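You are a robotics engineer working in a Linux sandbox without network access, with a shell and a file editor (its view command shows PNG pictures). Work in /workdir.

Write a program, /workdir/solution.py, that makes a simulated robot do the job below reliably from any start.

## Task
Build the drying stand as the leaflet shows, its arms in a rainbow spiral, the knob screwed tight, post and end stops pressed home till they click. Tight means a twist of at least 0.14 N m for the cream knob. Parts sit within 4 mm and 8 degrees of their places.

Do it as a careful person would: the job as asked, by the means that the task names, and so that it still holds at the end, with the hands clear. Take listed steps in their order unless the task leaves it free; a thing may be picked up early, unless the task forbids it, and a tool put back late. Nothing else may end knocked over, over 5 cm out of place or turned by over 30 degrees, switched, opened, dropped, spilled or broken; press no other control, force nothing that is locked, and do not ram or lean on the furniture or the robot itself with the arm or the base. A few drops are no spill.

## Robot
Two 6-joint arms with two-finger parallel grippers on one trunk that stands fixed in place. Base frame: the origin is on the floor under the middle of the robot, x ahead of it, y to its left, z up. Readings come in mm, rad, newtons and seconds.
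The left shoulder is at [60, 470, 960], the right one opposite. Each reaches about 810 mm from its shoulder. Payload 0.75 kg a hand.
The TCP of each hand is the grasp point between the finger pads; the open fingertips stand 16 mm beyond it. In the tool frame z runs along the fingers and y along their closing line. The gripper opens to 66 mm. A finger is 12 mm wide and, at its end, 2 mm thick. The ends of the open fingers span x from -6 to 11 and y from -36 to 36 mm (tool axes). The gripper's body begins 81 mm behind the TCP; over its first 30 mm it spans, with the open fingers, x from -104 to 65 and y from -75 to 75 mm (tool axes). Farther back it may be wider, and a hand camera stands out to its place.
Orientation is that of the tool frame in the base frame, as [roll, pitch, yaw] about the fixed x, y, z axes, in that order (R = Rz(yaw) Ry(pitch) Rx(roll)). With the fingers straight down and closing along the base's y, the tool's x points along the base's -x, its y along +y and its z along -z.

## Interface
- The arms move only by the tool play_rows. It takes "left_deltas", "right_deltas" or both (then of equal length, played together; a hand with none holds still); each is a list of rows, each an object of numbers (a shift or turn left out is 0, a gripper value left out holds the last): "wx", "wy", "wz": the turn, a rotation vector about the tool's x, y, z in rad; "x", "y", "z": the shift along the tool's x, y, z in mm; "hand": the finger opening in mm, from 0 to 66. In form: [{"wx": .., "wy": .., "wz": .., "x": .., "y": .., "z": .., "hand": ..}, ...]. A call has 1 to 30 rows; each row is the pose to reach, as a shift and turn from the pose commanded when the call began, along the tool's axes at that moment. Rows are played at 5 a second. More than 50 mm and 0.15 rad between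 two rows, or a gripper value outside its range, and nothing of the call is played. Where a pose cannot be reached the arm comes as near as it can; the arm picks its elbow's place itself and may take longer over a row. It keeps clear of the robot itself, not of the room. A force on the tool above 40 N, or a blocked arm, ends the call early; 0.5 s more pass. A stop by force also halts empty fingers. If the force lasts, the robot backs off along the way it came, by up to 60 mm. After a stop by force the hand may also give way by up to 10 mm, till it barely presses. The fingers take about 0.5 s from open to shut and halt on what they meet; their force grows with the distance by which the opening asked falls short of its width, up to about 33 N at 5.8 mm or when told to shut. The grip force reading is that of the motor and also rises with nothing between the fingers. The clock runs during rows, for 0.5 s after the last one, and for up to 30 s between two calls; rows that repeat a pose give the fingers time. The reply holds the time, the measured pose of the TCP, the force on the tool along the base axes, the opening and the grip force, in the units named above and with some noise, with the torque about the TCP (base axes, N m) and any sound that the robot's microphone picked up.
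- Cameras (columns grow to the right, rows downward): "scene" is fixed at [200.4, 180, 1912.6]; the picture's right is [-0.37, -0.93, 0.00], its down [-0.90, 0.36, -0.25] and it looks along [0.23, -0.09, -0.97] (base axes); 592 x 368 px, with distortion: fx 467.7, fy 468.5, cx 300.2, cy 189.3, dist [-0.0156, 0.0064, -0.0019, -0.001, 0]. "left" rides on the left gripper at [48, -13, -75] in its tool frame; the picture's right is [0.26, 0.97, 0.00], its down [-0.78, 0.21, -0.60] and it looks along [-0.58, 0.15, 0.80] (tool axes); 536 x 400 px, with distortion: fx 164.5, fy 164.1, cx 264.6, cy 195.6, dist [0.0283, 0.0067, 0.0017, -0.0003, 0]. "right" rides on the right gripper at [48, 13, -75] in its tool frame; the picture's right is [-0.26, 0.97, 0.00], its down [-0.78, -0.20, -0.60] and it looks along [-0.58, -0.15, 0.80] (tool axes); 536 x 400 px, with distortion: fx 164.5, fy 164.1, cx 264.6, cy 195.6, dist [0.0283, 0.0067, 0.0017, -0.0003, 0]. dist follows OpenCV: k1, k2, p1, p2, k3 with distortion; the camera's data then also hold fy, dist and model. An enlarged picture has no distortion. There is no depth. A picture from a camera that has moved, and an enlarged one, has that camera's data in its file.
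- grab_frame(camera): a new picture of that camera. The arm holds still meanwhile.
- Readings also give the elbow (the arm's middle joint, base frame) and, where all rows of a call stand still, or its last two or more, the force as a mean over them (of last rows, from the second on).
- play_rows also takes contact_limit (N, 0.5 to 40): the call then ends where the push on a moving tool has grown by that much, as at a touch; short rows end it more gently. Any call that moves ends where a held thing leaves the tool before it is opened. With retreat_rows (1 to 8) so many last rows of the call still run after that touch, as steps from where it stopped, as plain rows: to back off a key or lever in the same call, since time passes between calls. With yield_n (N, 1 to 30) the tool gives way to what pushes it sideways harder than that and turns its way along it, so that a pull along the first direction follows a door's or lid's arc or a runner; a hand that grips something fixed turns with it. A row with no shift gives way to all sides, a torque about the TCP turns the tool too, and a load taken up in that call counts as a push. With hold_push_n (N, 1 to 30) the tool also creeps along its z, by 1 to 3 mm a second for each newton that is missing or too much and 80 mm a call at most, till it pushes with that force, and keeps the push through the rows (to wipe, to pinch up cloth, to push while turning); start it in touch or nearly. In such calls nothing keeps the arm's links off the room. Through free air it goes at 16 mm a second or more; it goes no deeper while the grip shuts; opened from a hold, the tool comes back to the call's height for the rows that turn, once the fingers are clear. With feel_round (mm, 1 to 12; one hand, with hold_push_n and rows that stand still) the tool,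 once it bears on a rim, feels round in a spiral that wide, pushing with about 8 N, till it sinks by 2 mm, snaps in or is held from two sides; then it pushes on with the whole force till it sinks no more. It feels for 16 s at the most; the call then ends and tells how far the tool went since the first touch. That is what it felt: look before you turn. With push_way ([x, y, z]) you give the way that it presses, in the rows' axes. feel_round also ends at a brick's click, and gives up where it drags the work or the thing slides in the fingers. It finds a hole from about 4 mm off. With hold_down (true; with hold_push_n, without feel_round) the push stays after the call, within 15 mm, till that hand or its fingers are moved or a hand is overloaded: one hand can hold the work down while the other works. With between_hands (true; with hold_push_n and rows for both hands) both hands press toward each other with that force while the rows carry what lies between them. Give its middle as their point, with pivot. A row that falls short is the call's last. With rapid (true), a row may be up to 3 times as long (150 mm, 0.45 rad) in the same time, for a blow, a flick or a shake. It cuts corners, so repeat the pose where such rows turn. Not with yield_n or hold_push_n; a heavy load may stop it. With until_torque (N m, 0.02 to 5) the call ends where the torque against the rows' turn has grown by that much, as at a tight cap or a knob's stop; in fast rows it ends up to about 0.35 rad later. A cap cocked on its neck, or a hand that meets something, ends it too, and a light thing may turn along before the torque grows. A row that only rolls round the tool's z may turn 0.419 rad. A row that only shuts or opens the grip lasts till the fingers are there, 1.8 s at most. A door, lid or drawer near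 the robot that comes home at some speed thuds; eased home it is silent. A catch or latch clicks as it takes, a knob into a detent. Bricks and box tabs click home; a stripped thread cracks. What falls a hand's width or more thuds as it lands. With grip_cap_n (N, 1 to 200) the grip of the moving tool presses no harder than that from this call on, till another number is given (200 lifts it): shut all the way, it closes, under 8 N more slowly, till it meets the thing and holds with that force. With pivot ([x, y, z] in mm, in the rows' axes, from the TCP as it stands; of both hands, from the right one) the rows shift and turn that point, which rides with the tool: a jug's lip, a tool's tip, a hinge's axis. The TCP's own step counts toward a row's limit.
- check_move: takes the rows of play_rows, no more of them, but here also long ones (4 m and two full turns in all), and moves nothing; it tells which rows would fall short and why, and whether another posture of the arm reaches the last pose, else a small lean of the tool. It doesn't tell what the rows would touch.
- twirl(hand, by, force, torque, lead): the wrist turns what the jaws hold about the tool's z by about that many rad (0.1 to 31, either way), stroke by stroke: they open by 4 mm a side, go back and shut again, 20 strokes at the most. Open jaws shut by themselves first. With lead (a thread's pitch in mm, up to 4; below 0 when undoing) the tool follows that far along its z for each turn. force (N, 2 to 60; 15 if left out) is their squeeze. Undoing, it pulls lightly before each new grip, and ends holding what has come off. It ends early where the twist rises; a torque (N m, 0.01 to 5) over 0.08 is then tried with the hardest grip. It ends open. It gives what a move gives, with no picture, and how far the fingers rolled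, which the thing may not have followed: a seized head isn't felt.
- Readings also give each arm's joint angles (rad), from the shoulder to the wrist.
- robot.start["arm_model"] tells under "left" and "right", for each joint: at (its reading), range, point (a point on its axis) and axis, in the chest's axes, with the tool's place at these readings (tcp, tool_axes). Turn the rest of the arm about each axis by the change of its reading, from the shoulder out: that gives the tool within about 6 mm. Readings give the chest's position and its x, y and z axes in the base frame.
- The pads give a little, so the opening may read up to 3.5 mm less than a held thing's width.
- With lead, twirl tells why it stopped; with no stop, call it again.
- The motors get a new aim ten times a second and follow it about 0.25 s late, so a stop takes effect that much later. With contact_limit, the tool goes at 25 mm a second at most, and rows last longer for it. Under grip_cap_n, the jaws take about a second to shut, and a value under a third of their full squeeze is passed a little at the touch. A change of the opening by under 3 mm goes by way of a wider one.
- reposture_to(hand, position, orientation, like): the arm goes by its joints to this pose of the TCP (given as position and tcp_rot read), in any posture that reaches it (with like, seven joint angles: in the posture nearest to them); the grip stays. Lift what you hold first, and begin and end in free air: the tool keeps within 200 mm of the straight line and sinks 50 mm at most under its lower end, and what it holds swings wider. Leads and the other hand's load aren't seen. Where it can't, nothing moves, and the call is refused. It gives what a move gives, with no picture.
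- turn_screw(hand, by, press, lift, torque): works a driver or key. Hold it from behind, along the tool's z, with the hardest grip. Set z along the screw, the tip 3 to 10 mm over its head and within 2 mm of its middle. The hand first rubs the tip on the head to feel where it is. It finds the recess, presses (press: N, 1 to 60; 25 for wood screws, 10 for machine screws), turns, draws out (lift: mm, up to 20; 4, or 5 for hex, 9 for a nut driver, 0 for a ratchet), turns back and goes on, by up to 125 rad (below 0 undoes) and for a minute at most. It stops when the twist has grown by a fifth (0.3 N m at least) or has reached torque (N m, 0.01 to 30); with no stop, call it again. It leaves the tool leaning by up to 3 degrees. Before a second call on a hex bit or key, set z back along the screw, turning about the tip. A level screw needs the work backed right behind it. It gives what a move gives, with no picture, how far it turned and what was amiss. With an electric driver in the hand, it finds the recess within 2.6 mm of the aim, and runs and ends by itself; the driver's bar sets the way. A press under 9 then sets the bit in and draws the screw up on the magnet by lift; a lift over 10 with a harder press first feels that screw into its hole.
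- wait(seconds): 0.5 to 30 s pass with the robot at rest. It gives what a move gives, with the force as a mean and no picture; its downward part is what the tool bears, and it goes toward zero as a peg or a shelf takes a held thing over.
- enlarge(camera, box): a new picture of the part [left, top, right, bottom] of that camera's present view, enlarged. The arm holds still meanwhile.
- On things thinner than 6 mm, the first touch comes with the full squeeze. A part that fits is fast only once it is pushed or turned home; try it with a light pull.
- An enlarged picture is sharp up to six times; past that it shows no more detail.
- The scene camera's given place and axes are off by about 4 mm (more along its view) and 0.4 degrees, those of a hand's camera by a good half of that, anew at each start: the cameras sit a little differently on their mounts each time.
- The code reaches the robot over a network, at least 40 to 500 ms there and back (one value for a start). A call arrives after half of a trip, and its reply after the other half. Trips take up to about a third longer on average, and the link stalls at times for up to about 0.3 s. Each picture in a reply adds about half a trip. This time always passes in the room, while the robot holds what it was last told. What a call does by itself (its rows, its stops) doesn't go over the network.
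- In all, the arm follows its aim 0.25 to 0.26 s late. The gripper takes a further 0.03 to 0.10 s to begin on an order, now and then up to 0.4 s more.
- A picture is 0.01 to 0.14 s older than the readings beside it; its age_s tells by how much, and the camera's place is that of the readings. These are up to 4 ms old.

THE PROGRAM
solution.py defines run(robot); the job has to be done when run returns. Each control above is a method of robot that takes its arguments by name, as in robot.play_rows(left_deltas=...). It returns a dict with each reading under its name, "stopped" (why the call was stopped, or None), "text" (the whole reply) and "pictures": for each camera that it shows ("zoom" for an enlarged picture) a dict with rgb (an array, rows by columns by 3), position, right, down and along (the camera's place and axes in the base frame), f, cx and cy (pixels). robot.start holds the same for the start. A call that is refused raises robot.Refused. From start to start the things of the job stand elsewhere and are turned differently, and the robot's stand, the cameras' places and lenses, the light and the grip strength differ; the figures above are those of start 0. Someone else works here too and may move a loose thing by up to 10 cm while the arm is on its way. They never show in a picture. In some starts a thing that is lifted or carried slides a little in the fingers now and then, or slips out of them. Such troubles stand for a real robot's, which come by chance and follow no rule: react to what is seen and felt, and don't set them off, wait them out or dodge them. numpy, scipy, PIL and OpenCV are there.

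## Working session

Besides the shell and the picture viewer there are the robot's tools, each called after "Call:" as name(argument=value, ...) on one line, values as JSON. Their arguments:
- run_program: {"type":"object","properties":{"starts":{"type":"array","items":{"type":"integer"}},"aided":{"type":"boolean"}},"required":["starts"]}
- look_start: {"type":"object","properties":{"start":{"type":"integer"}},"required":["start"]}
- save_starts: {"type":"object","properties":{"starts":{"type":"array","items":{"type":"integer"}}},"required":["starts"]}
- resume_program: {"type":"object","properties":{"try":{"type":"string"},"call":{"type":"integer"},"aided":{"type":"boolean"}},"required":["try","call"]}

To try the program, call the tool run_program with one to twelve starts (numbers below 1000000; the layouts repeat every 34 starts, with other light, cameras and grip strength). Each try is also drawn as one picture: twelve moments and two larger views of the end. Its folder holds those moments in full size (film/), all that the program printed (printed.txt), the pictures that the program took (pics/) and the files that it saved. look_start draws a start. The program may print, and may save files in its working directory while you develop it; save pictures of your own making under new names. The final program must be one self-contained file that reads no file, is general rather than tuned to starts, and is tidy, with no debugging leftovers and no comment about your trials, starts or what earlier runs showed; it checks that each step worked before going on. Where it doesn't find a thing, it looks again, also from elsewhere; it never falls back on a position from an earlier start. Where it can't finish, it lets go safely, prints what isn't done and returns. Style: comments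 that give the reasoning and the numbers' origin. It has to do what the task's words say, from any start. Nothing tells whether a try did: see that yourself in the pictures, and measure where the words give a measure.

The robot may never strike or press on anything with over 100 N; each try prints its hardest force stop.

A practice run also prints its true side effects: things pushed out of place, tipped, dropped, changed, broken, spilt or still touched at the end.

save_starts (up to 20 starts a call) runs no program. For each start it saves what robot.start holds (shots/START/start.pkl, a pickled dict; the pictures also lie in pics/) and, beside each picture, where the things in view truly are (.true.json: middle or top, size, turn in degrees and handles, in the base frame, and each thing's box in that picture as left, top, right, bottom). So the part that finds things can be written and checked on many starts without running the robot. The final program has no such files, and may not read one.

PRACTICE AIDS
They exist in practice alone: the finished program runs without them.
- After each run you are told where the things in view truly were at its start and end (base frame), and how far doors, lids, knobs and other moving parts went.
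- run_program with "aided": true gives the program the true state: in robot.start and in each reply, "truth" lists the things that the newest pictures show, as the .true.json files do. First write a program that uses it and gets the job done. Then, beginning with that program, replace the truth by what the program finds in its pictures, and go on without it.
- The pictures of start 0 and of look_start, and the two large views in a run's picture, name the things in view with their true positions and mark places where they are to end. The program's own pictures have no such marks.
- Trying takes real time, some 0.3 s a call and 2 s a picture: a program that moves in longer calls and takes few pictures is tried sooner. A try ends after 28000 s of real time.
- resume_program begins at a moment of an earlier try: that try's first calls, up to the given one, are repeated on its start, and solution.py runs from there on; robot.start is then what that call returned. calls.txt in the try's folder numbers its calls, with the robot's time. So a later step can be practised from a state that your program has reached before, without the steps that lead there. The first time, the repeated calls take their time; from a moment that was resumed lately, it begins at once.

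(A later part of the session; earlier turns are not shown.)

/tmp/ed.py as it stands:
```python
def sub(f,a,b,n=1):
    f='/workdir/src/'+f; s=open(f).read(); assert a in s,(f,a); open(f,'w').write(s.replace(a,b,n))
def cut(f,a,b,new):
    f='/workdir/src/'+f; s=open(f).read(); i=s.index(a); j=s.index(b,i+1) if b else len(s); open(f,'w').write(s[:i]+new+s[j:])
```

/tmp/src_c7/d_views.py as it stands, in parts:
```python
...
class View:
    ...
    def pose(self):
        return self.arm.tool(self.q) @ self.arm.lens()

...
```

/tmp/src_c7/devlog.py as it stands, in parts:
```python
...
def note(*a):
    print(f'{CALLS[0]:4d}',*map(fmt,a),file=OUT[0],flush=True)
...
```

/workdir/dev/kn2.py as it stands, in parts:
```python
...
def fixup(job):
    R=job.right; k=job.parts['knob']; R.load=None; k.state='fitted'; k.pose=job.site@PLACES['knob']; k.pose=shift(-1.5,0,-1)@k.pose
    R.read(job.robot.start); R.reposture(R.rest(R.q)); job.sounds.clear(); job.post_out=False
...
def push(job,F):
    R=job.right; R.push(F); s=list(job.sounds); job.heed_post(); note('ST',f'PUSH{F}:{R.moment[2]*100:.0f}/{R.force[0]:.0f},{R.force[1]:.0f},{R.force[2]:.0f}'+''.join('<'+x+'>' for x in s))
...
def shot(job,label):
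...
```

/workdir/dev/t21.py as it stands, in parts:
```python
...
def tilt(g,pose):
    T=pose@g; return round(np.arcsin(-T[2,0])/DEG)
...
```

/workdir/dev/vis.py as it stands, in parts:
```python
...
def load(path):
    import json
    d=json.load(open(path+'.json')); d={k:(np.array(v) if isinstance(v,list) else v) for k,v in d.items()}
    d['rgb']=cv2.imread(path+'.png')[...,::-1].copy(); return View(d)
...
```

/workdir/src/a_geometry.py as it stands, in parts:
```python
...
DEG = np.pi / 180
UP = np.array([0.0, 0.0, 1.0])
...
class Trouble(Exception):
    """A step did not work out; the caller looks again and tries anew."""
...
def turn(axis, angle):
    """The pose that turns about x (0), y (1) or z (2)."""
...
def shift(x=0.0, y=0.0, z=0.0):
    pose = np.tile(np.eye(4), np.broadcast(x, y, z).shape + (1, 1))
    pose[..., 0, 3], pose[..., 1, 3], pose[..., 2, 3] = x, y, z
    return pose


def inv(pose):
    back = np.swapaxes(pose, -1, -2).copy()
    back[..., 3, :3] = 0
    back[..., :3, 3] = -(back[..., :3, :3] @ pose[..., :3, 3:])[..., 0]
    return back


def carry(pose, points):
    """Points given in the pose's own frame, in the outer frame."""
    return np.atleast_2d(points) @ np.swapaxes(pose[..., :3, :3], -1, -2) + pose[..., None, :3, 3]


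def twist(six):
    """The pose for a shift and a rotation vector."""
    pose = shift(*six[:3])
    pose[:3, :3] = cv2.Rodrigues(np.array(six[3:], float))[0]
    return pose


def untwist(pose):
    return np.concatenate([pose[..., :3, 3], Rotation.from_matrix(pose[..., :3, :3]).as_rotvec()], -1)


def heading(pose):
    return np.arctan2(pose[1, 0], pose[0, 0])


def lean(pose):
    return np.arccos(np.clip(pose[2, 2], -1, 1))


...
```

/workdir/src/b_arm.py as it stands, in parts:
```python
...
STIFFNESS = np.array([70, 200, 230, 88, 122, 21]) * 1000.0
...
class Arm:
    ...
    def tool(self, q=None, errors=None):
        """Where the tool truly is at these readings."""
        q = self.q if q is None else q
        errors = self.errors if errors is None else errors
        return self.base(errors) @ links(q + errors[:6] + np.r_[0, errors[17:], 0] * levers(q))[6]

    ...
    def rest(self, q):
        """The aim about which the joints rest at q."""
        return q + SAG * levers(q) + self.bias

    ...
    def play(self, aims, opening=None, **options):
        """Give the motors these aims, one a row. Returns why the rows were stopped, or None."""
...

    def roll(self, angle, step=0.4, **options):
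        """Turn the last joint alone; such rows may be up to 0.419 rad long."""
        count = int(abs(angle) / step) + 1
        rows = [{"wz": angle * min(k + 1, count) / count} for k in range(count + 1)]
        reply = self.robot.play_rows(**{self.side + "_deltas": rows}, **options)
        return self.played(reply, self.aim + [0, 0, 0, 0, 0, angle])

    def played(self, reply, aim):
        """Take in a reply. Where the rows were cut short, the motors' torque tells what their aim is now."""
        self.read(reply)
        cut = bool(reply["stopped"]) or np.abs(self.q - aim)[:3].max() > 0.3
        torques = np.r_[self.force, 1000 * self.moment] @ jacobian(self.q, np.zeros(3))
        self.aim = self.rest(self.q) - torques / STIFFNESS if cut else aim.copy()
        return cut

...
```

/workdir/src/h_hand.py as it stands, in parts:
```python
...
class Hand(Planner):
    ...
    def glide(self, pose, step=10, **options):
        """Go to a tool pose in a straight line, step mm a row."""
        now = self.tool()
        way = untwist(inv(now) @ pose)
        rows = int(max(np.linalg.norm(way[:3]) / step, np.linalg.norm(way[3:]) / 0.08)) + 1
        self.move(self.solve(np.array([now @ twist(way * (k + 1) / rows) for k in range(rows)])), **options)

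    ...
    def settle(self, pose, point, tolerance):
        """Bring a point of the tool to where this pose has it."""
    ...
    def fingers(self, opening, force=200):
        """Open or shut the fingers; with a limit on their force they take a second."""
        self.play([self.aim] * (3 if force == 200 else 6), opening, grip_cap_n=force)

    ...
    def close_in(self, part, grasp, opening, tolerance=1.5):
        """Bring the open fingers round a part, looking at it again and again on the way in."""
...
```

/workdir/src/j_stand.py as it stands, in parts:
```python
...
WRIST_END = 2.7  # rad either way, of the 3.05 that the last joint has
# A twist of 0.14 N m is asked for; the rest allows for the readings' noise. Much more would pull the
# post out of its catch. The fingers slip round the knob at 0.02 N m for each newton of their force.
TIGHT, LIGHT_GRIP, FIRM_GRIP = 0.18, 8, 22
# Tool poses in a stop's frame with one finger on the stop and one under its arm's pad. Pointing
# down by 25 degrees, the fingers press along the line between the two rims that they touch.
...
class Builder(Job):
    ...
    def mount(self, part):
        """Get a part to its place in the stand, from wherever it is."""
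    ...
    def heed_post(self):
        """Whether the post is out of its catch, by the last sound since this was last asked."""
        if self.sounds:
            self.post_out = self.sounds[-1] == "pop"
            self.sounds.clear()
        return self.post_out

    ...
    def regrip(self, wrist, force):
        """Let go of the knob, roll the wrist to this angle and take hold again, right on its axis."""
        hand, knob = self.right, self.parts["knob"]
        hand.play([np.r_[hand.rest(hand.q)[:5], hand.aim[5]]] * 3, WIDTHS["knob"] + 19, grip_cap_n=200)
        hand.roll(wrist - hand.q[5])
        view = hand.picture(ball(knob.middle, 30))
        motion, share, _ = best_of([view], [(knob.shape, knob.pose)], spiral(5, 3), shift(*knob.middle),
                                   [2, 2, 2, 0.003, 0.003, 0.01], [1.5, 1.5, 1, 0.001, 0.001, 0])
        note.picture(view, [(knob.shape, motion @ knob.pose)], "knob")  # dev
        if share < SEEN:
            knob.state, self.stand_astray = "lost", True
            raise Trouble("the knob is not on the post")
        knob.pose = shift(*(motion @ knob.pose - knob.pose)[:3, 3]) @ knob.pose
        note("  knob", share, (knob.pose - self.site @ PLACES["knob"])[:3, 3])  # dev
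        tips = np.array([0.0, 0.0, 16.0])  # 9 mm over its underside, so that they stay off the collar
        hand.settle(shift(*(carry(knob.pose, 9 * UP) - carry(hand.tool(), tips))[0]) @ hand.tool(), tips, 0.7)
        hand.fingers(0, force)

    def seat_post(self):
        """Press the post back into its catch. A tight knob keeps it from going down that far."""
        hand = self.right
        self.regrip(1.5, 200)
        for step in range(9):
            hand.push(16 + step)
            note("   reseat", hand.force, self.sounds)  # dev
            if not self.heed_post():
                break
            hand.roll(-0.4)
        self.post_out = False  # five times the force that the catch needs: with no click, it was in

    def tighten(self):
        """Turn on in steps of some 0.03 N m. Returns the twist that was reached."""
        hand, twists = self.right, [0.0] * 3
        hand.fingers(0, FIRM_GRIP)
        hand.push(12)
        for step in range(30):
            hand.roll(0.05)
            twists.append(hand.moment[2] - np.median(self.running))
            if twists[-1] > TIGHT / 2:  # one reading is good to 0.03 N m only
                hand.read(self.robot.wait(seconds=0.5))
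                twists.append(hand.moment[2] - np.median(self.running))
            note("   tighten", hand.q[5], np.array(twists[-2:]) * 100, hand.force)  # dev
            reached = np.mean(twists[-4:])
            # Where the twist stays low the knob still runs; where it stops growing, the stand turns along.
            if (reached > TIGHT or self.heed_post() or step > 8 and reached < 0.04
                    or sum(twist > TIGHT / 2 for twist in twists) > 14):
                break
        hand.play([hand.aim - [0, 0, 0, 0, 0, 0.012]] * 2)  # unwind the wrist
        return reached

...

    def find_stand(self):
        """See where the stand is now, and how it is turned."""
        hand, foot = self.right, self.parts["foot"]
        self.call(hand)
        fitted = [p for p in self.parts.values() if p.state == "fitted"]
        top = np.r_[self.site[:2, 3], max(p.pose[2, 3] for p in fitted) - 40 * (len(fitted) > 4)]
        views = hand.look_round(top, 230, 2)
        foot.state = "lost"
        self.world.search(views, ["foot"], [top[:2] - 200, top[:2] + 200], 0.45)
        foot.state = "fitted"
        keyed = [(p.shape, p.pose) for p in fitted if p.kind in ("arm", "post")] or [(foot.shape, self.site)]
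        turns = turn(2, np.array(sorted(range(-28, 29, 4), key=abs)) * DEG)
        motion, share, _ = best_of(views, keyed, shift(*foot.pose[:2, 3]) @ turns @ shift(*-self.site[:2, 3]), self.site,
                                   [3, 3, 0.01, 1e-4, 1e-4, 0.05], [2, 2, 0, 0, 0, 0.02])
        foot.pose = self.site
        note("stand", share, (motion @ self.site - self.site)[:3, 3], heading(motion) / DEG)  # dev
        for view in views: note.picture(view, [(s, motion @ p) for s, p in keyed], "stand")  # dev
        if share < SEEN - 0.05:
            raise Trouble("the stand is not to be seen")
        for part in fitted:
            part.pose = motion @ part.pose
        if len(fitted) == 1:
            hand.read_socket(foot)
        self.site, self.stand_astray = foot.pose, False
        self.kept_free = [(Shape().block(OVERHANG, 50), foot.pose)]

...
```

```bash
cd /workdir; tail -60 runs/030_start0/log.txt | cut -c1-420 | grep -v -E "^(left|chest)"; for r in 031 032 033 034 035 036 037 038 039 040 041 042 043 044 045 046 047 048 049 050 051 052 053 054 055 056; do echo -n "$r:$(grep -c 'heard: pop' runs/${r}_start0/log.txt 2>/dev/null)/$(grep -c -E 'stroke|tighten' runs/${r}_start0/log.txt 2>/dev/null) "; done
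```

```text
right_tcp_rot: [-3.054, 0.054, -0.052]
right_force: [-1.2, 0.7, 1.2]
right_mean force: [-1.02, 0.29, 0.53]
right_moment: [-0.08, -0.06, 0.04]
right_opening: 65.9
right_gripper_force: 0.0
right_joint angles: [-0.129, 0.243, 0.0, 1.529, 0.084, 1.429, 3.053]
right_elbow: [189.0, -486.9, 1237.1]
 620 CHECKPOINT twirled clock 1061.30 real 171
 621 TEXT clock: 1131.3
right_position: [472.4, -507.8, 968.3]
right_tcp_rot: [-3.044, 0.064, -0.068]
right_force: [0.6, 1.0, 0.9]
right_mean force: [1.31, 0.44, 1.46]
right_moment: [-0.02, -0.04, -0.03]
right_opening: 65.9
right_gripper_force: 0.1
right_joint angles: [-0.136, 0.264, 0.0, 1.536, 0.094, 1.415, 3.058]
right_elbow: [194.0, -488.1, 1233.9]
fingers rolled: 1.676
strokes: 4
 621 tool [470.6 -510.7 966.6 -3.1 0.0 0.1] [-0.1 0.3 1.5 0.1 1.4 3.1] [-0.2 -0.2 -0.7]
 622 TEXT 4.35 times; it has an f, cx and cy of its own
 622 fit 0.84 [-0.6 -0.6 4.5 -0.0 -0.0 0.0]
 623 TEXT clock: 1132.6
right_position: [472.2, -507.8, 968.1]
right_tcp_rot: [-3.044, 0.066, -0.068]
right_force: [1.3, 0.5, 0.4]
right_mean force: [1.17, 0.27, 1.21]
right_moment: [-0.04, -0.07, 0.01]
right_opening: 65.9
right_gripper_force: 0.1
right_joint angles: [-0.136, 0.264, 0.0, 1.536, 0.094, 1.415, 3.058]
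right_elbow: [194.0, -488.1, 1233.9]
 623 CHECKPOINT twirled clock 1132.60 real 246
 623 END real 246 clock 1132.60
031:0/1 032:1/0 033:1/0 034:1/0 035:1/0 036:2/0 037:1/0 038:1/0 039:1/0 040:0/0 041:0/0 042:1/0 043:0/0 044:1/0 045:2/0 046:0/0 047:1/0 048:0/0 049:0/0 050:0/0 051:1/0 052:0/8 053:30/8 054:0/7 055:1/0 056:1/19 
```

```bash
cd /workdir; cat >> dev/kn2.py <<'E'
def probe(job,label,F,z=9,P=7,tilt=(0,0),n=4):
    R=job.right; k=job.parts['knob']; tips=np.array([0,0,16.])
    R.play([np.r_[R.rest(R.q)[:5],R.aim[5]-.004]]*3,52,grip_cap_n=200)
    want=shift(*carry(k.pose,z*UP)[0])@turn(2,heading(R.tool()))@turn(0,np.pi)@twist([0,0,0,tilt[0]*DEG,tilt[1]*DEG,0])@shift(z=-16)
    off=untwist(inv(R.tool())@want)
    if np.abs(off[3:5]).max()>.008 or abs(off[2])>3: R.glide(want@shift(z=-6),6); R.glide(want,6,free=False)
    R.settle(shift(*(carry(k.pose,z*UP)-carry(R.tool(),tips))[0])@R.tool(),tips,.7)
    t=R.tool()[2,:2]/DEG; R.fingers(0,F); m0=R.moment.copy()
    if P: R.push(P)
    note('ST',f'|{label} F{F} z{z} tilt{t[0]:.1f},{t[1]:.1f} op{R.opening} m{m0[0]:.2f},{m0[1]:.2f},{m0[2]:.2f} f{R.force[0]:.0f},{R.force[1]:.0f},{R.force[2]:.0f}')
    for i in range(n):
        R.roll(.006); s=list(job.sounds); job.heed_post()
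        note('ST',f'{R.q[5]:.3f}:{R.moment[2]*100:.0f}'+''.join('<'+x+'>' for x in s))
        if R.moment[2]>.17 or job.post_out: break
E
cat > dev/script.py <<'E'
from kn2 import *
FROM='058'
def script(job):
    LIMIT[0]=1000; R=job.right
    fixup(job); job.regrip(-2.7,8); note('ST','lean',R.tool()[2,:2]/DEG)
    for a in [('a',8),('d',32,17),('e',16),('b',32),('j',32,9,0),('c',200),('f',32,9,7,(2,0)),('g',32,9,7,(-2,0)),('h',32,9,7,(0,2)),('i',32,9,7,(0,-2)),('a',8)]:
        if not job.post_out: probe(job,*a)
    R.fingers(52)
E
```

```text
(no output)
```

Call:
resume_program(try="058_start10", call=681)

```text
start 10: the program ran to its end; ended at 1297 s after 62 calls; force stops 0; side effects: none; picture: runs/063_start10/film.png
truly, at the start (base frame, mm): cream stand foot middle [476.0, 69.0, 756.0], turned -59.0 degrees; white drip dish middle [480.0, 464.0, 745.0], turned -106.0 degrees; white sleeve middle [583.0, 427.0, 766.0], turned -124.0 degrees; red stand arm middle [345.0, -180.0, 747.0], turned -90.0 degrees; orange stand arm middle [280.0, 360.0, 747.0], turned 90.0 degrees; yellow stand arm middle [410.0, -180.0, 747.0], turned -90.0 degrees; green stand arm middle [430.0, 277.0, 747.0], turned 126.0 degrees; blue stand arm middle [280.0, -180.0, 747.0], turned -90.0 degrees; purple stand arm middle [337.0, 369.0, 747.0], turned -87.0 degrees; steel collar middle [375.0, -349.0, 738.0], turned -141.0 degrees; steel post middle [280.0, 83.0, 755.0], turned 176.0 degrees; white end stop middle [485.0, -110.0, 746.0], turned -90.0 degrees; white end stop middle [485.0, -160.0, 746.0], turned -90.0 degrees; white end stop middle [485.0, -210.0, 746.0], turned -90.0 degrees; white end stop middle [545.0, -110.0, 746.0], turned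 -90.0 degrees; white end stop middle [545.0, -160.0, 746.0], turned -90.0 degrees
truly, at the end (base frame, mm): cream stand foot middle [469.0, -532.0, 750.0], turned -46.0 degrees; white drip dish middle [470.0, -531.0, 779.0], turned 132.0 degrees; white sleeve middle [470.0, -533.0, 803.0], turned 142.0 degrees; red stand arm middle [485.0, -479.0, 844.0], turned 74.0 degrees; orange stand arm middle [431.0, -493.0, 862.0], turned 134.0 degrees; yellow stand arm middle [416.0, -546.0, 879.0], turned -165.0 degrees; green stand arm middle [454.0, -585.0, 897.0], turned -106.0 degrees; blue stand arm middle [507.0, -572.0, 914.0], turned -47.0 degrees; purple stand arm middle [523.0, -520.0, 932.0], turned 13.0 degrees; steel collar middle [469.0, -532.0, 946.0], turned -162.0 degrees; white end stop middle [485.0, -110.0, 746.0], turned -90.0 degrees; white end stop middle [485.0, -160.0, 746.0], turned -90.0 degrees; white end stop middle [485.0, -210.0, 746.0], turned -90.0 degrees; white end stop middle [545.0, -110.0, 746.0], turned -90.0 degrees; white end stop middle [545.0, -160.0, 746.0], turned -90.0 degrees; white end stop middle [587.0, -268.0, 746.0], turned -149.0 degrees
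```

```bash
cd /workdir; ./ks 063_start10; tail -2 runs/063_start10/log.txt | cut -c1-200
```

```text
lean [0.9 2.2] 
a F8 z9 tilt-0.1,-0.1 op31.0 m0.09,0.03,0.01 f2,-0,8 -2.730:6 -2.727:10 -2.723:8 -2.716:9 
d F32 z17 tilt0.2,-0.1 op30.4 m-0.12,0.03,0.02 f1,-2,7 -2.704:3 -2.700:8 -2.694:5 -2.690:8 
e F16 z9 tilt-0.1,0.2 op30.7 m0.05,-0.11,0.01 f-1,-1,5 -2.684:7 -2.681:9 -2.676:9 -2.668:8 
b F32 z9 tilt0.1,-0.2 op30.4 m0.13,-0.09,0.04 f3,-1,11 -2.661:4 -2.655:8 -2.652:5 -2.648:6 
j F32 z9 tilt0.6,-0.4 op30.4 m0.07,-0.09,0.01 f-1,0,-0 -2.644:16 -2.644:16 -2.630:6<pop>  655 END real 206 clock 1296.90 
 654 ST -2.630:6<pop>
 655 END real 206 clock 1296.90
```

```bash
cd /workdir; for s in 10 4 1 2; do grep -h " stroke" runs/058_start$s/log.txt | head -8 | awk '{printf "%s %s f%s%s%s | ",$3,$5,$6" ",$7" ",$8}'; echo; done; python3 - <<'E'
import sys,pickle,glob,numpy as np
sys.path[:0]=['/workdir/dev','/workdir/src']
from j_stand import *
for s in (0,1,2,3,4,10):
    L=[l.split()[0] for l in open(f'runs/058_start{s}/log.txt') if ' knob 0.' in l and 'look_at' not in l and 'hold' not in l]
    ck=sorted(glob.glob(f'dev/ck/058_start{s}_*.pkl'),key=lambda f:int(f.split('_')[-1][:-4]))[3]
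    job,_=pickle.load(open(ck,'rb')); R=job.right; o=[]
    for n in L[:14]:
        try: d=pickle.load(open(f'runs/058_start{s}/ov/{int(n):04d}.pkl','rb'))
        except Exception as e: continue
        T=R.tool(d[3]['q']); o.append('%.1f'%(np.hypot(*T[2,:2])/DEG))
    print(s,' '.join(o))
E
```

```text
False 0.09 f[3.2 -0.6 3.4] | False 0.06 f[1.1 -0.5 1.7] | False 0.07 f[0.5 -0.8 2.1] | False 0.09 f[1.7 0.3 2.8] | False 0.10 f[2.9 -1.4 4.8] | False 0.05 f[1.7 -1.0 5.4] | False 0.09 f[1.5 -0.5 0.8] | True -0.19 f[0.2 0.5 -0.4] | 
False 0.12 f[0.8 -0.2 3.2] | False 0.09 f[-1.3 -0.3 4.0] | False 0.11 f[2.7 -0.7 4.4] | False 0.06 f[1.3 -1.1 3.0] | False 0.12 f[1.4 -0.9 2.9] | False 0.11 f[0.5 0.5 4.2] | False 0.09 f[3.9 -0.3 3.3] | True -0.26 f[-0.1 -0.2 2.5] | 
False 0.05 f[-1.7 0.2 3.8] | False 0.08 f[-0.3 -0.3 4.5] | False 0.11 f[-0.3 -0.5 2.6] | False 0.07 f[0.9 -1.0 1.6] | False 0.11 f[1.6 -1.0 2.6] | False 0.11 f[-0.1 0.4 0.8] | False 0.07 f[1.2 -1.5 2.7] | True -0.09 f[-0.7 0.5 0.3] | 
False 0.10 f[-0.1 0.3 3.9] | False 0.09 f[1.8 -0.6 6.9] | False 0.10 f[0.4 -0.4 4.3] | False 0.07 f[-1.3 -1.2 2.6] | False 0.09 f[-2.5 -0.9 1.8] | False 0.12 f[-0.8 0.1 2.6] | False 0.09 f[0.2 0.3 3.1] | True -0.15 f[0.1 0.9 -0.5] | 
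0 24.6 1.1 1.3 1.2 1.3 1.3 1.7 1.9 2.3 2.6 2.7 3.5 3.3
1 14.9 1.2 0.3 0.4 0.5 0.7 0.9 1.0 0.9 1.3 1.2 0.6 0.8
2 6.3 0.9 0.3 0.7 0.7 0.8 0.8
3 18.8 17.5 17.9 17.5 17.3 17.1 17.5 17.2 16.2 16.0 16.9 16.4 15.8
4 0.8 0.9 0.5 0.8 0.8 1.1 1.2 1.7 1.9 1.9 2.0 2.2 2.2
10 11.4 1.2 1.2 1.3 1.3 1.5 1.8 1.8 2.0 1.8 1.9 1.7 1.8
```

```bash
cd /workdir; cat >> dev/kn2.py <<'E'
def fine(job,n,a,top=9):
    R=job.right; was=job.post_out; o=f'{R.q[5]:.2f}:'
    for i in range(n):
        R.played(job.robot.play_rows(right_deltas=[{'wz':a}]),R.aim+[0,0,0,0,0,a]); s=list(job.sounds); job.heed_post()
        o+=f' {R.moment[2]*100:.0f}'+''.join('<'+x+'>' for x in s)
        if abs(R.moment[2])>top or job.post_out!=was: break
    note('ST',o,f'(q{R.q[5]:.2f} fz{R.force[2]:.0f})'); return abs(R.moment[2])>top
E
cat > dev/script.py <<'E'
from kn2 import *
FROM='058'
def script(job):
    LIMIT[0]=1000; R=job.right
    fixup(job); job.regrip(-2.7,8); probe(job,'run',8,14,10,n=0); R.roll(.9,.1); note('ST',R.moment[2])
    R.fingers(52); job.regrip(R.q[5],8); probe(job,'near',20,15,12,n=0)
    for k in range(8):
        if fine(job,10,.02,.16) or job.post_out: break
        push(job,12)
    for k in range(10):
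        if job.post_out or R.q[5]>.5: break
        fine(job,10,.007); shot(job,'x')
    R.fingers(52); job.regrip(R.q[5],8)
    if job.post_out:
        probe(job,'reseat',20,15,0,n=0)
        for F in (10,20): 
            if job.post_out: push(job,F)
        for k in range(4):
            if job.post_out: fine(job,8,-.025)
    R.fingers(52)
E
```

```text
(no output)
```

Call:
resume_program(try="058_start10", call=681)

```text
start 10: the program ran to its end; ended at 1348 s after 113 calls; force stops 0; side effects: none; picture: runs/064_start10/film.png
truly, at the start (base frame, mm): cream stand foot middle [476.0, 69.0, 756.0], turned -59.0 degrees; white drip dish middle [480.0, 464.0, 745.0], turned -106.0 degrees; white sleeve middle [583.0, 427.0, 766.0], turned -124.0 degrees; red stand arm middle [345.0, -180.0, 747.0], turned -90.0 degrees; orange stand arm middle [280.0, 360.0, 747.0], turned 90.0 degrees; yellow stand arm middle [410.0, -180.0, 747.0], turned -90.0 degrees; green stand arm middle [430.0, 277.0, 747.0], turned 126.0 degrees; blue stand arm middle [280.0, -180.0, 747.0], turned -90.0 degrees; purple stand arm middle [337.0, 369.0, 747.0], turned -87.0 degrees; steel collar middle [375.0, -349.0, 738.0], turned -141.0 degrees; steel post middle [280.0, 83.0, 755.0], turned 176.0 degrees; white end stop middle [485.0, -110.0, 746.0], turned -90.0 degrees; white end stop middle [485.0, -160.0, 746.0], turned -90.0 degrees; white end stop middle [485.0, -210.0, 746.0], turned -90.0 degrees; white end stop middle [545.0, -110.0, 746.0], turned -90.0 degrees; white end stop middle [545.0, -160.0, 746.0], turned -90.0 degrees
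truly, at the end (base frame, mm): cream stand foot middle [469.0, -532.0, 750.0], turned -46.0 degrees; white drip dish middle [470.0, -532.0, 779.0], turned 132.0 degrees; white sleeve middle [470.0, -533.0, 803.0], turned 145.0 degrees; red stand arm middle [482.0, -479.0, 844.0], turned 76.0 degrees; orange stand arm middle [429.0, -495.0, 862.0], turned 137.0 degrees; yellow stand arm middle [417.0, -549.0, 879.0], turned -162.0 degrees; green stand arm middle [459.0, -586.0, 897.0], turned -101.0 degrees; blue stand arm middle [512.0, -567.0, 914.0], turned -39.0 degrees; purple stand arm middle [521.0, -513.0, 932.0], turned 21.0 degrees; steel collar middle [469.0, -532.0, 946.0], turned -154.0 degrees; white end stop middle [485.0, -110.0, 746.0], turned -90.0 degrees; white end stop middle [485.0, -160.0, 746.0], turned -90.0 degrees; white end stop middle [485.0, -210.0, 746.0], turned -90.0 degrees; white end stop middle [545.0, -110.0, 746.0], turned -90.0 degrees; white end stop middle [545.0, -160.0, 746.0], turned -90.0 degrees; white end stop middle [587.0, -268.0, 746.0], turned -149.0 degrees
```

```bash
cd /workdir; ./ks 064_start10; grep " knob 0" runs/064_start10/log.txt; tail -1 runs/064_start10/log.txt | cut -c1-200
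```

```text
run F8 z14 tilt0.3,-0.1 op31.0 m0.09,-0.14,0.05 f2,0,8 0.11 
near F20 z15 tilt0.1,-0.2 op30.7 m0.02,0.06,0.06 f-1,0,11 -1.84: 21 (q-1.83 fz12) -1.83: 19 17 16 13 15 17 20 20 21 22 (q-1.75 fz10) -1.75: 25 23 22 25 22 25 23 19 24 16 (q-1.68 fz11) -1.68: 15 7 9 17 12 19 17 25 25 25 (q-1.62 fz8) -1.62: 25 29 30 34 33 13<pop> (q-1.56 fz8) 
reseat F20 z15 tilt0.1,-0.3 op30.7 m-0.09,-0.17,0.04 f-4,0,-0 PUSH10:0/1,-0,9 PUSH20:3/1,-0,18 -1.56: -15 -11 -15 -7 -10 -15 -13 -17 (q-1.75 fz15) -1.75: -4 -13 -14 -19 -24 -30 -30 -36 (q-1.94 fz11) -1.94: -32 -34 -31 -31 -32 -33 -33 -30 (q-2.15 fz10) -2.15: -30 -31 -36 -10<snap> (q-2.26 fz13)  706 END real 384 clock 1347.60 
 597   knob 0.83 [-1.6 -0.2 -1.0]
 610   knob 0.83 [-1.3 0.2 -0.9]
 664   knob 0.86 [-1.3 0.4 -1.1]
 706 END real 384 clock 1347.60
```

```bash
cd /workdir; cat > /tmp/rib.py <<'E'
import pickle,numpy as np,cv2,sys
R=pickle.load(open(f'runs/{sys.argv[1]}/rec.pkl','rb'))
im=np.vstack([cv2.resize(r[6],None,fx=1,fy=3) for r in R])
im=np.roll(im,720,1)[:,480:960]
cv2.imwrite('/tmp/a.png',cv2.resize(cv2.normalize(im[...,::-1],None,0,330,cv2.NORM_MINMAX),None,fx=2,fy=2))
print([(round(r[1],3),r[2]) for r in R])
E
python3 /tmp/rib.py 064_start10
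```

```text
[(np.float64(-1.752), np.float64(0.22)), (np.float64(-1.685), np.float64(0.16)), (np.float64(-1.617), np.float64(0.25)), (np.float64(-1.565), np.float64(0.13))]
```

View /tmp/a.png

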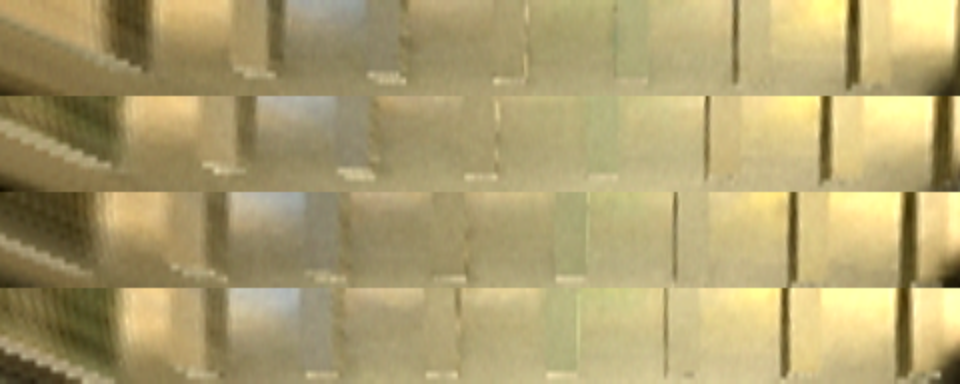

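```bash
cd /workdir; cat > dev/script.py <<'E'
from kn2 import *
FROM='058'
def climb(job,peaks,P):
    R=job.right
    for peak in peaks:
        push(job,P); o=f'P{peak}:'
        for i in range(5):
            a=float(np.clip((peak-(R.moment[2]-.08))/21,.002,.02))
            R.played(job.robot.play_rows(right_deltas=[{'wz':a}]),R.aim+[0,0,0,0,0,a]); s=list(job.sounds); job.heed_post()
            o+=f' {R.moment[2]*100:.0f}'+''.join('<'+x+'>' for x in s)
            if job.post_out: break
        note('ST',o,f'(q{R.q[5]:.2f} fz{R.force[2]:.0f})|')
        if job.post_out: break
def script(job):
    LIMIT[0]=1000; R=job.right
    fixup(job); job.regrip(-2.7,8); probe(job,'run',5,11,6,n=0)
    st=R.roll(5.3,until_torque=.08); note('ST',st,R.q[5],R.moment[2],R.force[2],R.opening,job.sounds)
    job.regrip(-2.7,5); probe(job,'again',5,11,6,n=0)
    st=R.roll(5.3,until_torque=.08); note('ST',st,R.q[5],R.moment[2],R.force[2],R.opening,job.sounds)
    job.regrip(-2.7,5); probe(job,'firm',28,11,0,n=0)
    climb(job,(.25,.3,.35,.4,.45,.5,.6,.7),20)
    R.fingers(52); job.regrip(R.q[5],8); R.fingers(52)
E
```

```text
(no output)
```

Call:
resume_program(try="058_start10", call=681)

```text
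start 10: the program ran to its end; ended at 1326 s after 80 calls; force stops 0; side effects: none; picture: runs/065_start10/film.png
truly, at the start (base frame, mm): cream stand foot middle [476.0, 69.0, 756.0], turned -59.0 degrees; white drip dish middle [480.0, 464.0, 745.0], turned -106.0 degrees; white sleeve middle [583.0, 427.0, 766.0], turned -124.0 degrees; red stand arm middle [345.0, -180.0, 747.0], turned -90.0 degrees; orange stand arm middle [280.0, 360.0, 747.0], turned 90.0 degrees; yellow stand arm middle [410.0, -180.0, 747.0], turned -90.0 degrees; green stand arm middle [430.0, 277.0, 747.0], turned 126.0 degrees; blue stand arm middle [280.0, -180.0, 747.0], turned -90.0 degrees; purple stand arm middle [337.0, 369.0, 747.0], turned -87.0 degrees; steel collar middle [375.0, -349.0, 738.0], turned -141.0 degrees; steel post middle [280.0, 83.0, 755.0], turned 176.0 degrees; white end stop middle [485.0, -110.0, 746.0], turned -90.0 degrees; white end stop middle [485.0, -160.0, 746.0], turned -90.0 degrees; white end stop middle [485.0, -210.0, 746.0], turned -90.0 degrees; white end stop middle [545.0, -110.0, 746.0], turned -90.0 degrees; white end stop middle [545.0, -160.0, 746.0], turned -90.0 degrees
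truly, at the end (base frame, mm): cream stand foot middle [470.0, -535.0, 750.0], turned -48.0 degrees; white drip dish middle [470.0, -534.0, 779.0], turned 130.0 degrees; white sleeve middle [470.0, -535.0, 803.0], turned 140.0 degrees; red stand arm middle [487.0, -482.0, 844.0], turned 72.0 degrees; orange stand arm middle [433.0, -494.0, 862.0], turned 132.0 degrees; yellow stand arm middle [416.0, -546.0, 879.0], turned -168.0 degrees; green stand arm middle [453.0, -588.0, 897.0], turned -108.0 degrees; blue stand arm middle [508.0, -575.0, 914.0], turned -46.0 degrees; purple stand arm middle [524.0, -522.0, 932.0], turned 13.0 degrees; steel collar middle [471.0, -535.0, 945.0], turned -162.0 degrees; white end stop middle [485.0, -110.0, 746.0], turned -90.0 degrees; white end stop middle [485.0, -160.0, 746.0], turned -90.0 degrees; white end stop middle [485.0, -210.0, 746.0], turned -90.0 degrees; white end stop middle [545.0, -110.0, 746.0], turned -90.0 degrees; white end stop middle [545.0, -160.0, 746.0], turned -90.0 degrees; white end stop middle [587.0, -268.0, 746.0], turned -149.0 degrees
```

```bash
cd /workdir; ./ks 065_start10; grep " knob 0" runs/065_start10/log.txt; tail -1 runs/065_start10/log.txt | cut -c1-200
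```

```text
run F5 z11 tilt-0.1,0.1 op31.0 m0.01,0.07,0.03 f-0,-1,5 True 0.04 -0.11 0.10 31.40 [] 
again F5 z11 tilt-0.2,-0.1 op31.4 m-0.03,0.03,0.01 f1,-1,5 True -0.97 0.04 0.20 26.10 [] 
firm F28 z11 tilt-0.1,-0.1 op30.7 m-0.01,-0.11,-0.03 f-5,1,-0 PUSH20:0/0,-1,20 P0.25: 25 16 23 23 27 (q-2.67 fz19)
 PUSH20:15/-5,-1,20 P0.3: 18 15 24 17 23 (q-2.62 fz19)
 PUSH20:10/-4,-2,19 P0.35: 18 9 2 5 31 (q-2.54 fz18)
 PUSH20:20/1,-2,18 P0.4: 11<pop> (q-2.52 fz17)
  673 END real 238 clock 1326.30 
 597   knob 0.83 [-1.6 -0.2 -1.0]
 613   knob 0.75 [-1.6 -0.2 -1.3]
 626   knob 0.81 [-0.8 -2.3 -1.2]
 665   knob 0.73 [-1.2 -2.8 -1.1]
 673 END real 238 clock 1326.30
```

```bash
cd /workdir; cp -r src /tmp/src_c8; cat > /tmp/e.py <<'E'
from ed import *
sub('j_stand.py','''# A twist of 0.14 N m is asked for; the rest allows for the readings' noise. Much more would pull the
# post out of its catch. The fingers slip round the knob at 0.02 N m for each newton of their force.
TIGHT, LIGHT_GRIP, FIRM_GRIP = 0.18, 8, 22
''','''# A twist of 0.14 N m is asked for, and one of about 0.35 wrenches the post out of its catch.
TIGHT, MOST_TWIST = 0.15, 0.26
LIGHT_GRIP, FIRM_GRIP = 6, 28  # N; the light one slips round the knob below that most
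''',1)
sub('j_stand.py','''        tips = np.array([0.0, 0.0, 16.0])  # 9 mm over its underside, so that they stay off the collar
        hand.settle(shift(*(carry(knob.pose, 9 * UP) - carry(hand.tool(), tips))[0]) @ hand.tool(), tips, 0.7)
''','''        tips = np.array([0.0, 0.0, 16.0])  # 11 mm over its underside, so that they stay off the collar
        upright = shift(*carry(knob.pose, 11 * UP)[0]) @ turn(2, heading(hand.tool())) @ turn(0, np.pi) @ shift(*-tips)
        if lean(inv(upright) @ hand.tool()) > 0.7 * DEG:  # leaning fingers would cock it
            hand.glide(upright, 6, free=False)
        hand.settle(upright, tips, 0.7)
''',1)
cut('j_stand.py','    def tighten(self):','    def find_stand(self):','''    def tighten(self, most):
        """Twist the stalled knob. Returns the third highest twist, since one reading is good to 0.03 N m only.

        The wrist is a spring, and the pads creep over the knob's ribs. So the spring is wound up
        again and again, each time just so far that the twist can't pass the most that is allowed."""
        hand, twists = self.right, [0.0] * 3
        hand.fingers(0, FIRM_GRIP)
        hand.push(18)
        for step in range(30):
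            hand.roll(max(1000 * (most - max(twists[-1], 0)) / STIFFNESS[5], 0.002), dwell=0)
            twists.append(hand.moment[2] - np.median(self.running))
            note("   tighten", hand.q[5], np.array(twists[-2:]) * 100, hand.force)  # dev
            if sorted(twists)[-3] >= TIGHT and step > 3 or self.heed_post() or step > 10 and max(twists) < 0.07:
                break
        hand.play([hand.rest(hand.q)] * 2)
        return sorted(twists)[-3]

    def screw(self):
        """Run the knob down with a light grip, stroke by stroke, and tighten it where it stalls. The
        fingers may slip only briefly: rubbing round a fast knob, they walk the stand over the table."""
        hand, knob, height, most = self.right, self.parts["knob"], np.inf, MOST_TWIST
        self.mount(knob)
        stalled = knob in self.clicked
        if np.linalg.norm(carry(hand.tool(), TIP) - knob.middle) > 15:
            plan = hand.plan(knob, [knob.pose], 0)
            if not plan:
                raise Trouble("the knob is out of reach")
            self.stand_astray = True
            hand.close_in(knob, plan[1], WIDTHS["knob"] + 19)
        self.stand_astray = True
        for _ in range(30):
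            if self.heed_post() and self.seat_post():
                stalled, height = False, np.inf
            self.regrip(-WRIST_END, LIGHT_GRIP)
            if stalled or knob.pose[2, 3] > height - 0.4:  # a stroke brings 1.07 mm
                twist = self.tighten(most)
                stalled, height = twist > 0.05, np.inf
                if twist >= TIGHT and not self.heed_post():
                    self.clicked.add(knob)
                    hand.fingers(WIDTHS["knob"] + 19)
                    return hand.glide(hand.tool() @ shift(z=-40), 8)
                most += 0.03 * (stalled and not self.heed_post())
            else:
                hand.push(7)
                stalled, height = hand.roll(WRIST_END - hand.q[5], 0.25, until_torque=0.06), knob.pose[2, 3]
                note("  stroke", stalled, hand.q[5], hand.moment[2], hand.force, hand.opening, self.sounds)  # dev
                self.running += [] if stalled else [hand.moment[2]]
        raise Trouble("the knob doesn't get tight")

''')
sub('j_stand.py','''        """Press the post back into its catch. A tight knob keeps it from going down that far."""
        hand = self.right
        self.regrip(1.5, 200)
        for step in range(9):
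            hand.push(16 + step)
            note("   reseat", hand.force, self.sounds)  # dev
            if not self.heed_post():
                break
            hand.roll(-0.4)
        self.post_out = False  # five times the force that the catch needs: with no click, it was in
''','''        """Press the post back into its catch. A tight knob may keep it from going down that far,
        and is then undone bit by bit. Returns whether it was."""
        hand = self.right
        self.regrip(2.0, FIRM_GRIP)
        for step in range(14):
            hand.push(16 + step / 2)
            note("   reseat", hand.force, self.sounds)  # dev
            if not self.heed_post():
                break
            hand.roll(-0.3)
        self.post_out = False  # five times the force that the catch needs: with no click, it was in
        return step > 0
''',1)
sub('b_arm.py','''    def roll(self, angle, step=0.4, **options):
        """Turn the last joint alone; such rows may be up to 0.419 rad long."""
        count = int(abs(angle) / step) + 1
        rows = [{"wz": angle * min(k + 1, count) / count} for k in range(count + 1)]
''','''    def roll(self, angle, step=0.4, dwell=1, **options):
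        """Turn the last joint alone; such rows may be up to 0.419 rad long."""
        count = int(abs(angle) / step) + 1
        rows = [{"wz": angle * min(k + 1, count) / count} for k in range(count + dwell)]
''',1)
E
PYTHONPATH=/tmp python3 /tmp/e.py; cat /tmp/ed.py; grep -n -E "TROUBLE|STEP|heard" runs/058_start5/log.txt | cut -c1-150 | tail -22; awk '/STEP orange/{f=1} f' runs/058_start5/log.txt | grep -v "move " | cut -c1-200 | head -20
```

```text
def sub(f,a,b,n=1):
    f='/workdir/src/'+f; s=open(f).read(); assert a in s,(f,a); open(f,'w').write(s.replace(a,b,n))
def cut(f,a,b,new):
    f='/workdir/src/'+f; s=open(f).read(); i=s.index(a); j=s.index(b,i+1) if b else len(s); open(f,'w').write(s[:i]+new+s[j:])
127: 142 STEP post
165: 174 REPLY  heard: snap
171: 178 STEP dish
239: 234 STEP sleeve
268: 259 TROUBLE the sleeve is not where it was
315: 301 STEP red
355: 331 STEP orange
368: 341 TROUBLE no place is in reach for the orange
369: 341 TROUBLE no place is in reach for the orange
370: 341 TROUBLE no place is in reach for the orange
371: 341 TROUBLE no place is in reach for the orange
372: 341 TROUBLE no place is in reach for the orange
373: 341 TROUBLE no place is in reach for the orange
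374: 341 TROUBLE no place is in reach for the orange
375: 341 TROUBLE no place is in reach for the orange
376: 341 TROUBLE no place is in reach for the orange
377: 341 TROUBLE no place is in reach for the orange
378: 341 TROUBLE no place is in reach for the orange
379: 341 TROUBLE no place is in reach for the orange
 331 STEP orange
 331 fetch orange None ('left', np.float64(1.2))
 334   look_at orange 0.77 0.77 [-0.2 -0.3 0.2] [0.4 1.6 0.1]
 336   look_at orange 0.75 0.73 [0.0 -0.1 -0.2] [0.1 0.3 -0.0]
 337    settle [-0.1 -0.2 -0.2]
 338   look_at orange 0.72 0.68 [-0.1 -0.0 -0.0] [0.0 -0.1 0.0]
 339   closed 8.00
 341   hold orange 0.70 [1.5 -1.5 -2.4 -0.8 -2.1 0.2] 8.00
 341 TROUBLE no place is in reach for the orange
 341 TROUBLE no place is in reach for the orange
 341 TROUBLE no place is in reach for the orange
 341 TROUBLE no place is in reach for the orange
 341 TROUBLE no place is in reach for the orange
 341 TROUBLE no place is in reach for the orange
 341 TROUBLE no place is in reach for the orange
 341 TROUBLE no place is in reach for the orange
 341 TROUBLE no place is in reach for the orange
 341 TROUBLE no place is in reach for the orange
 341 TROUBLE no place is in reach for the orange
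 341 TROUBLE no place is in reach for the orange
```

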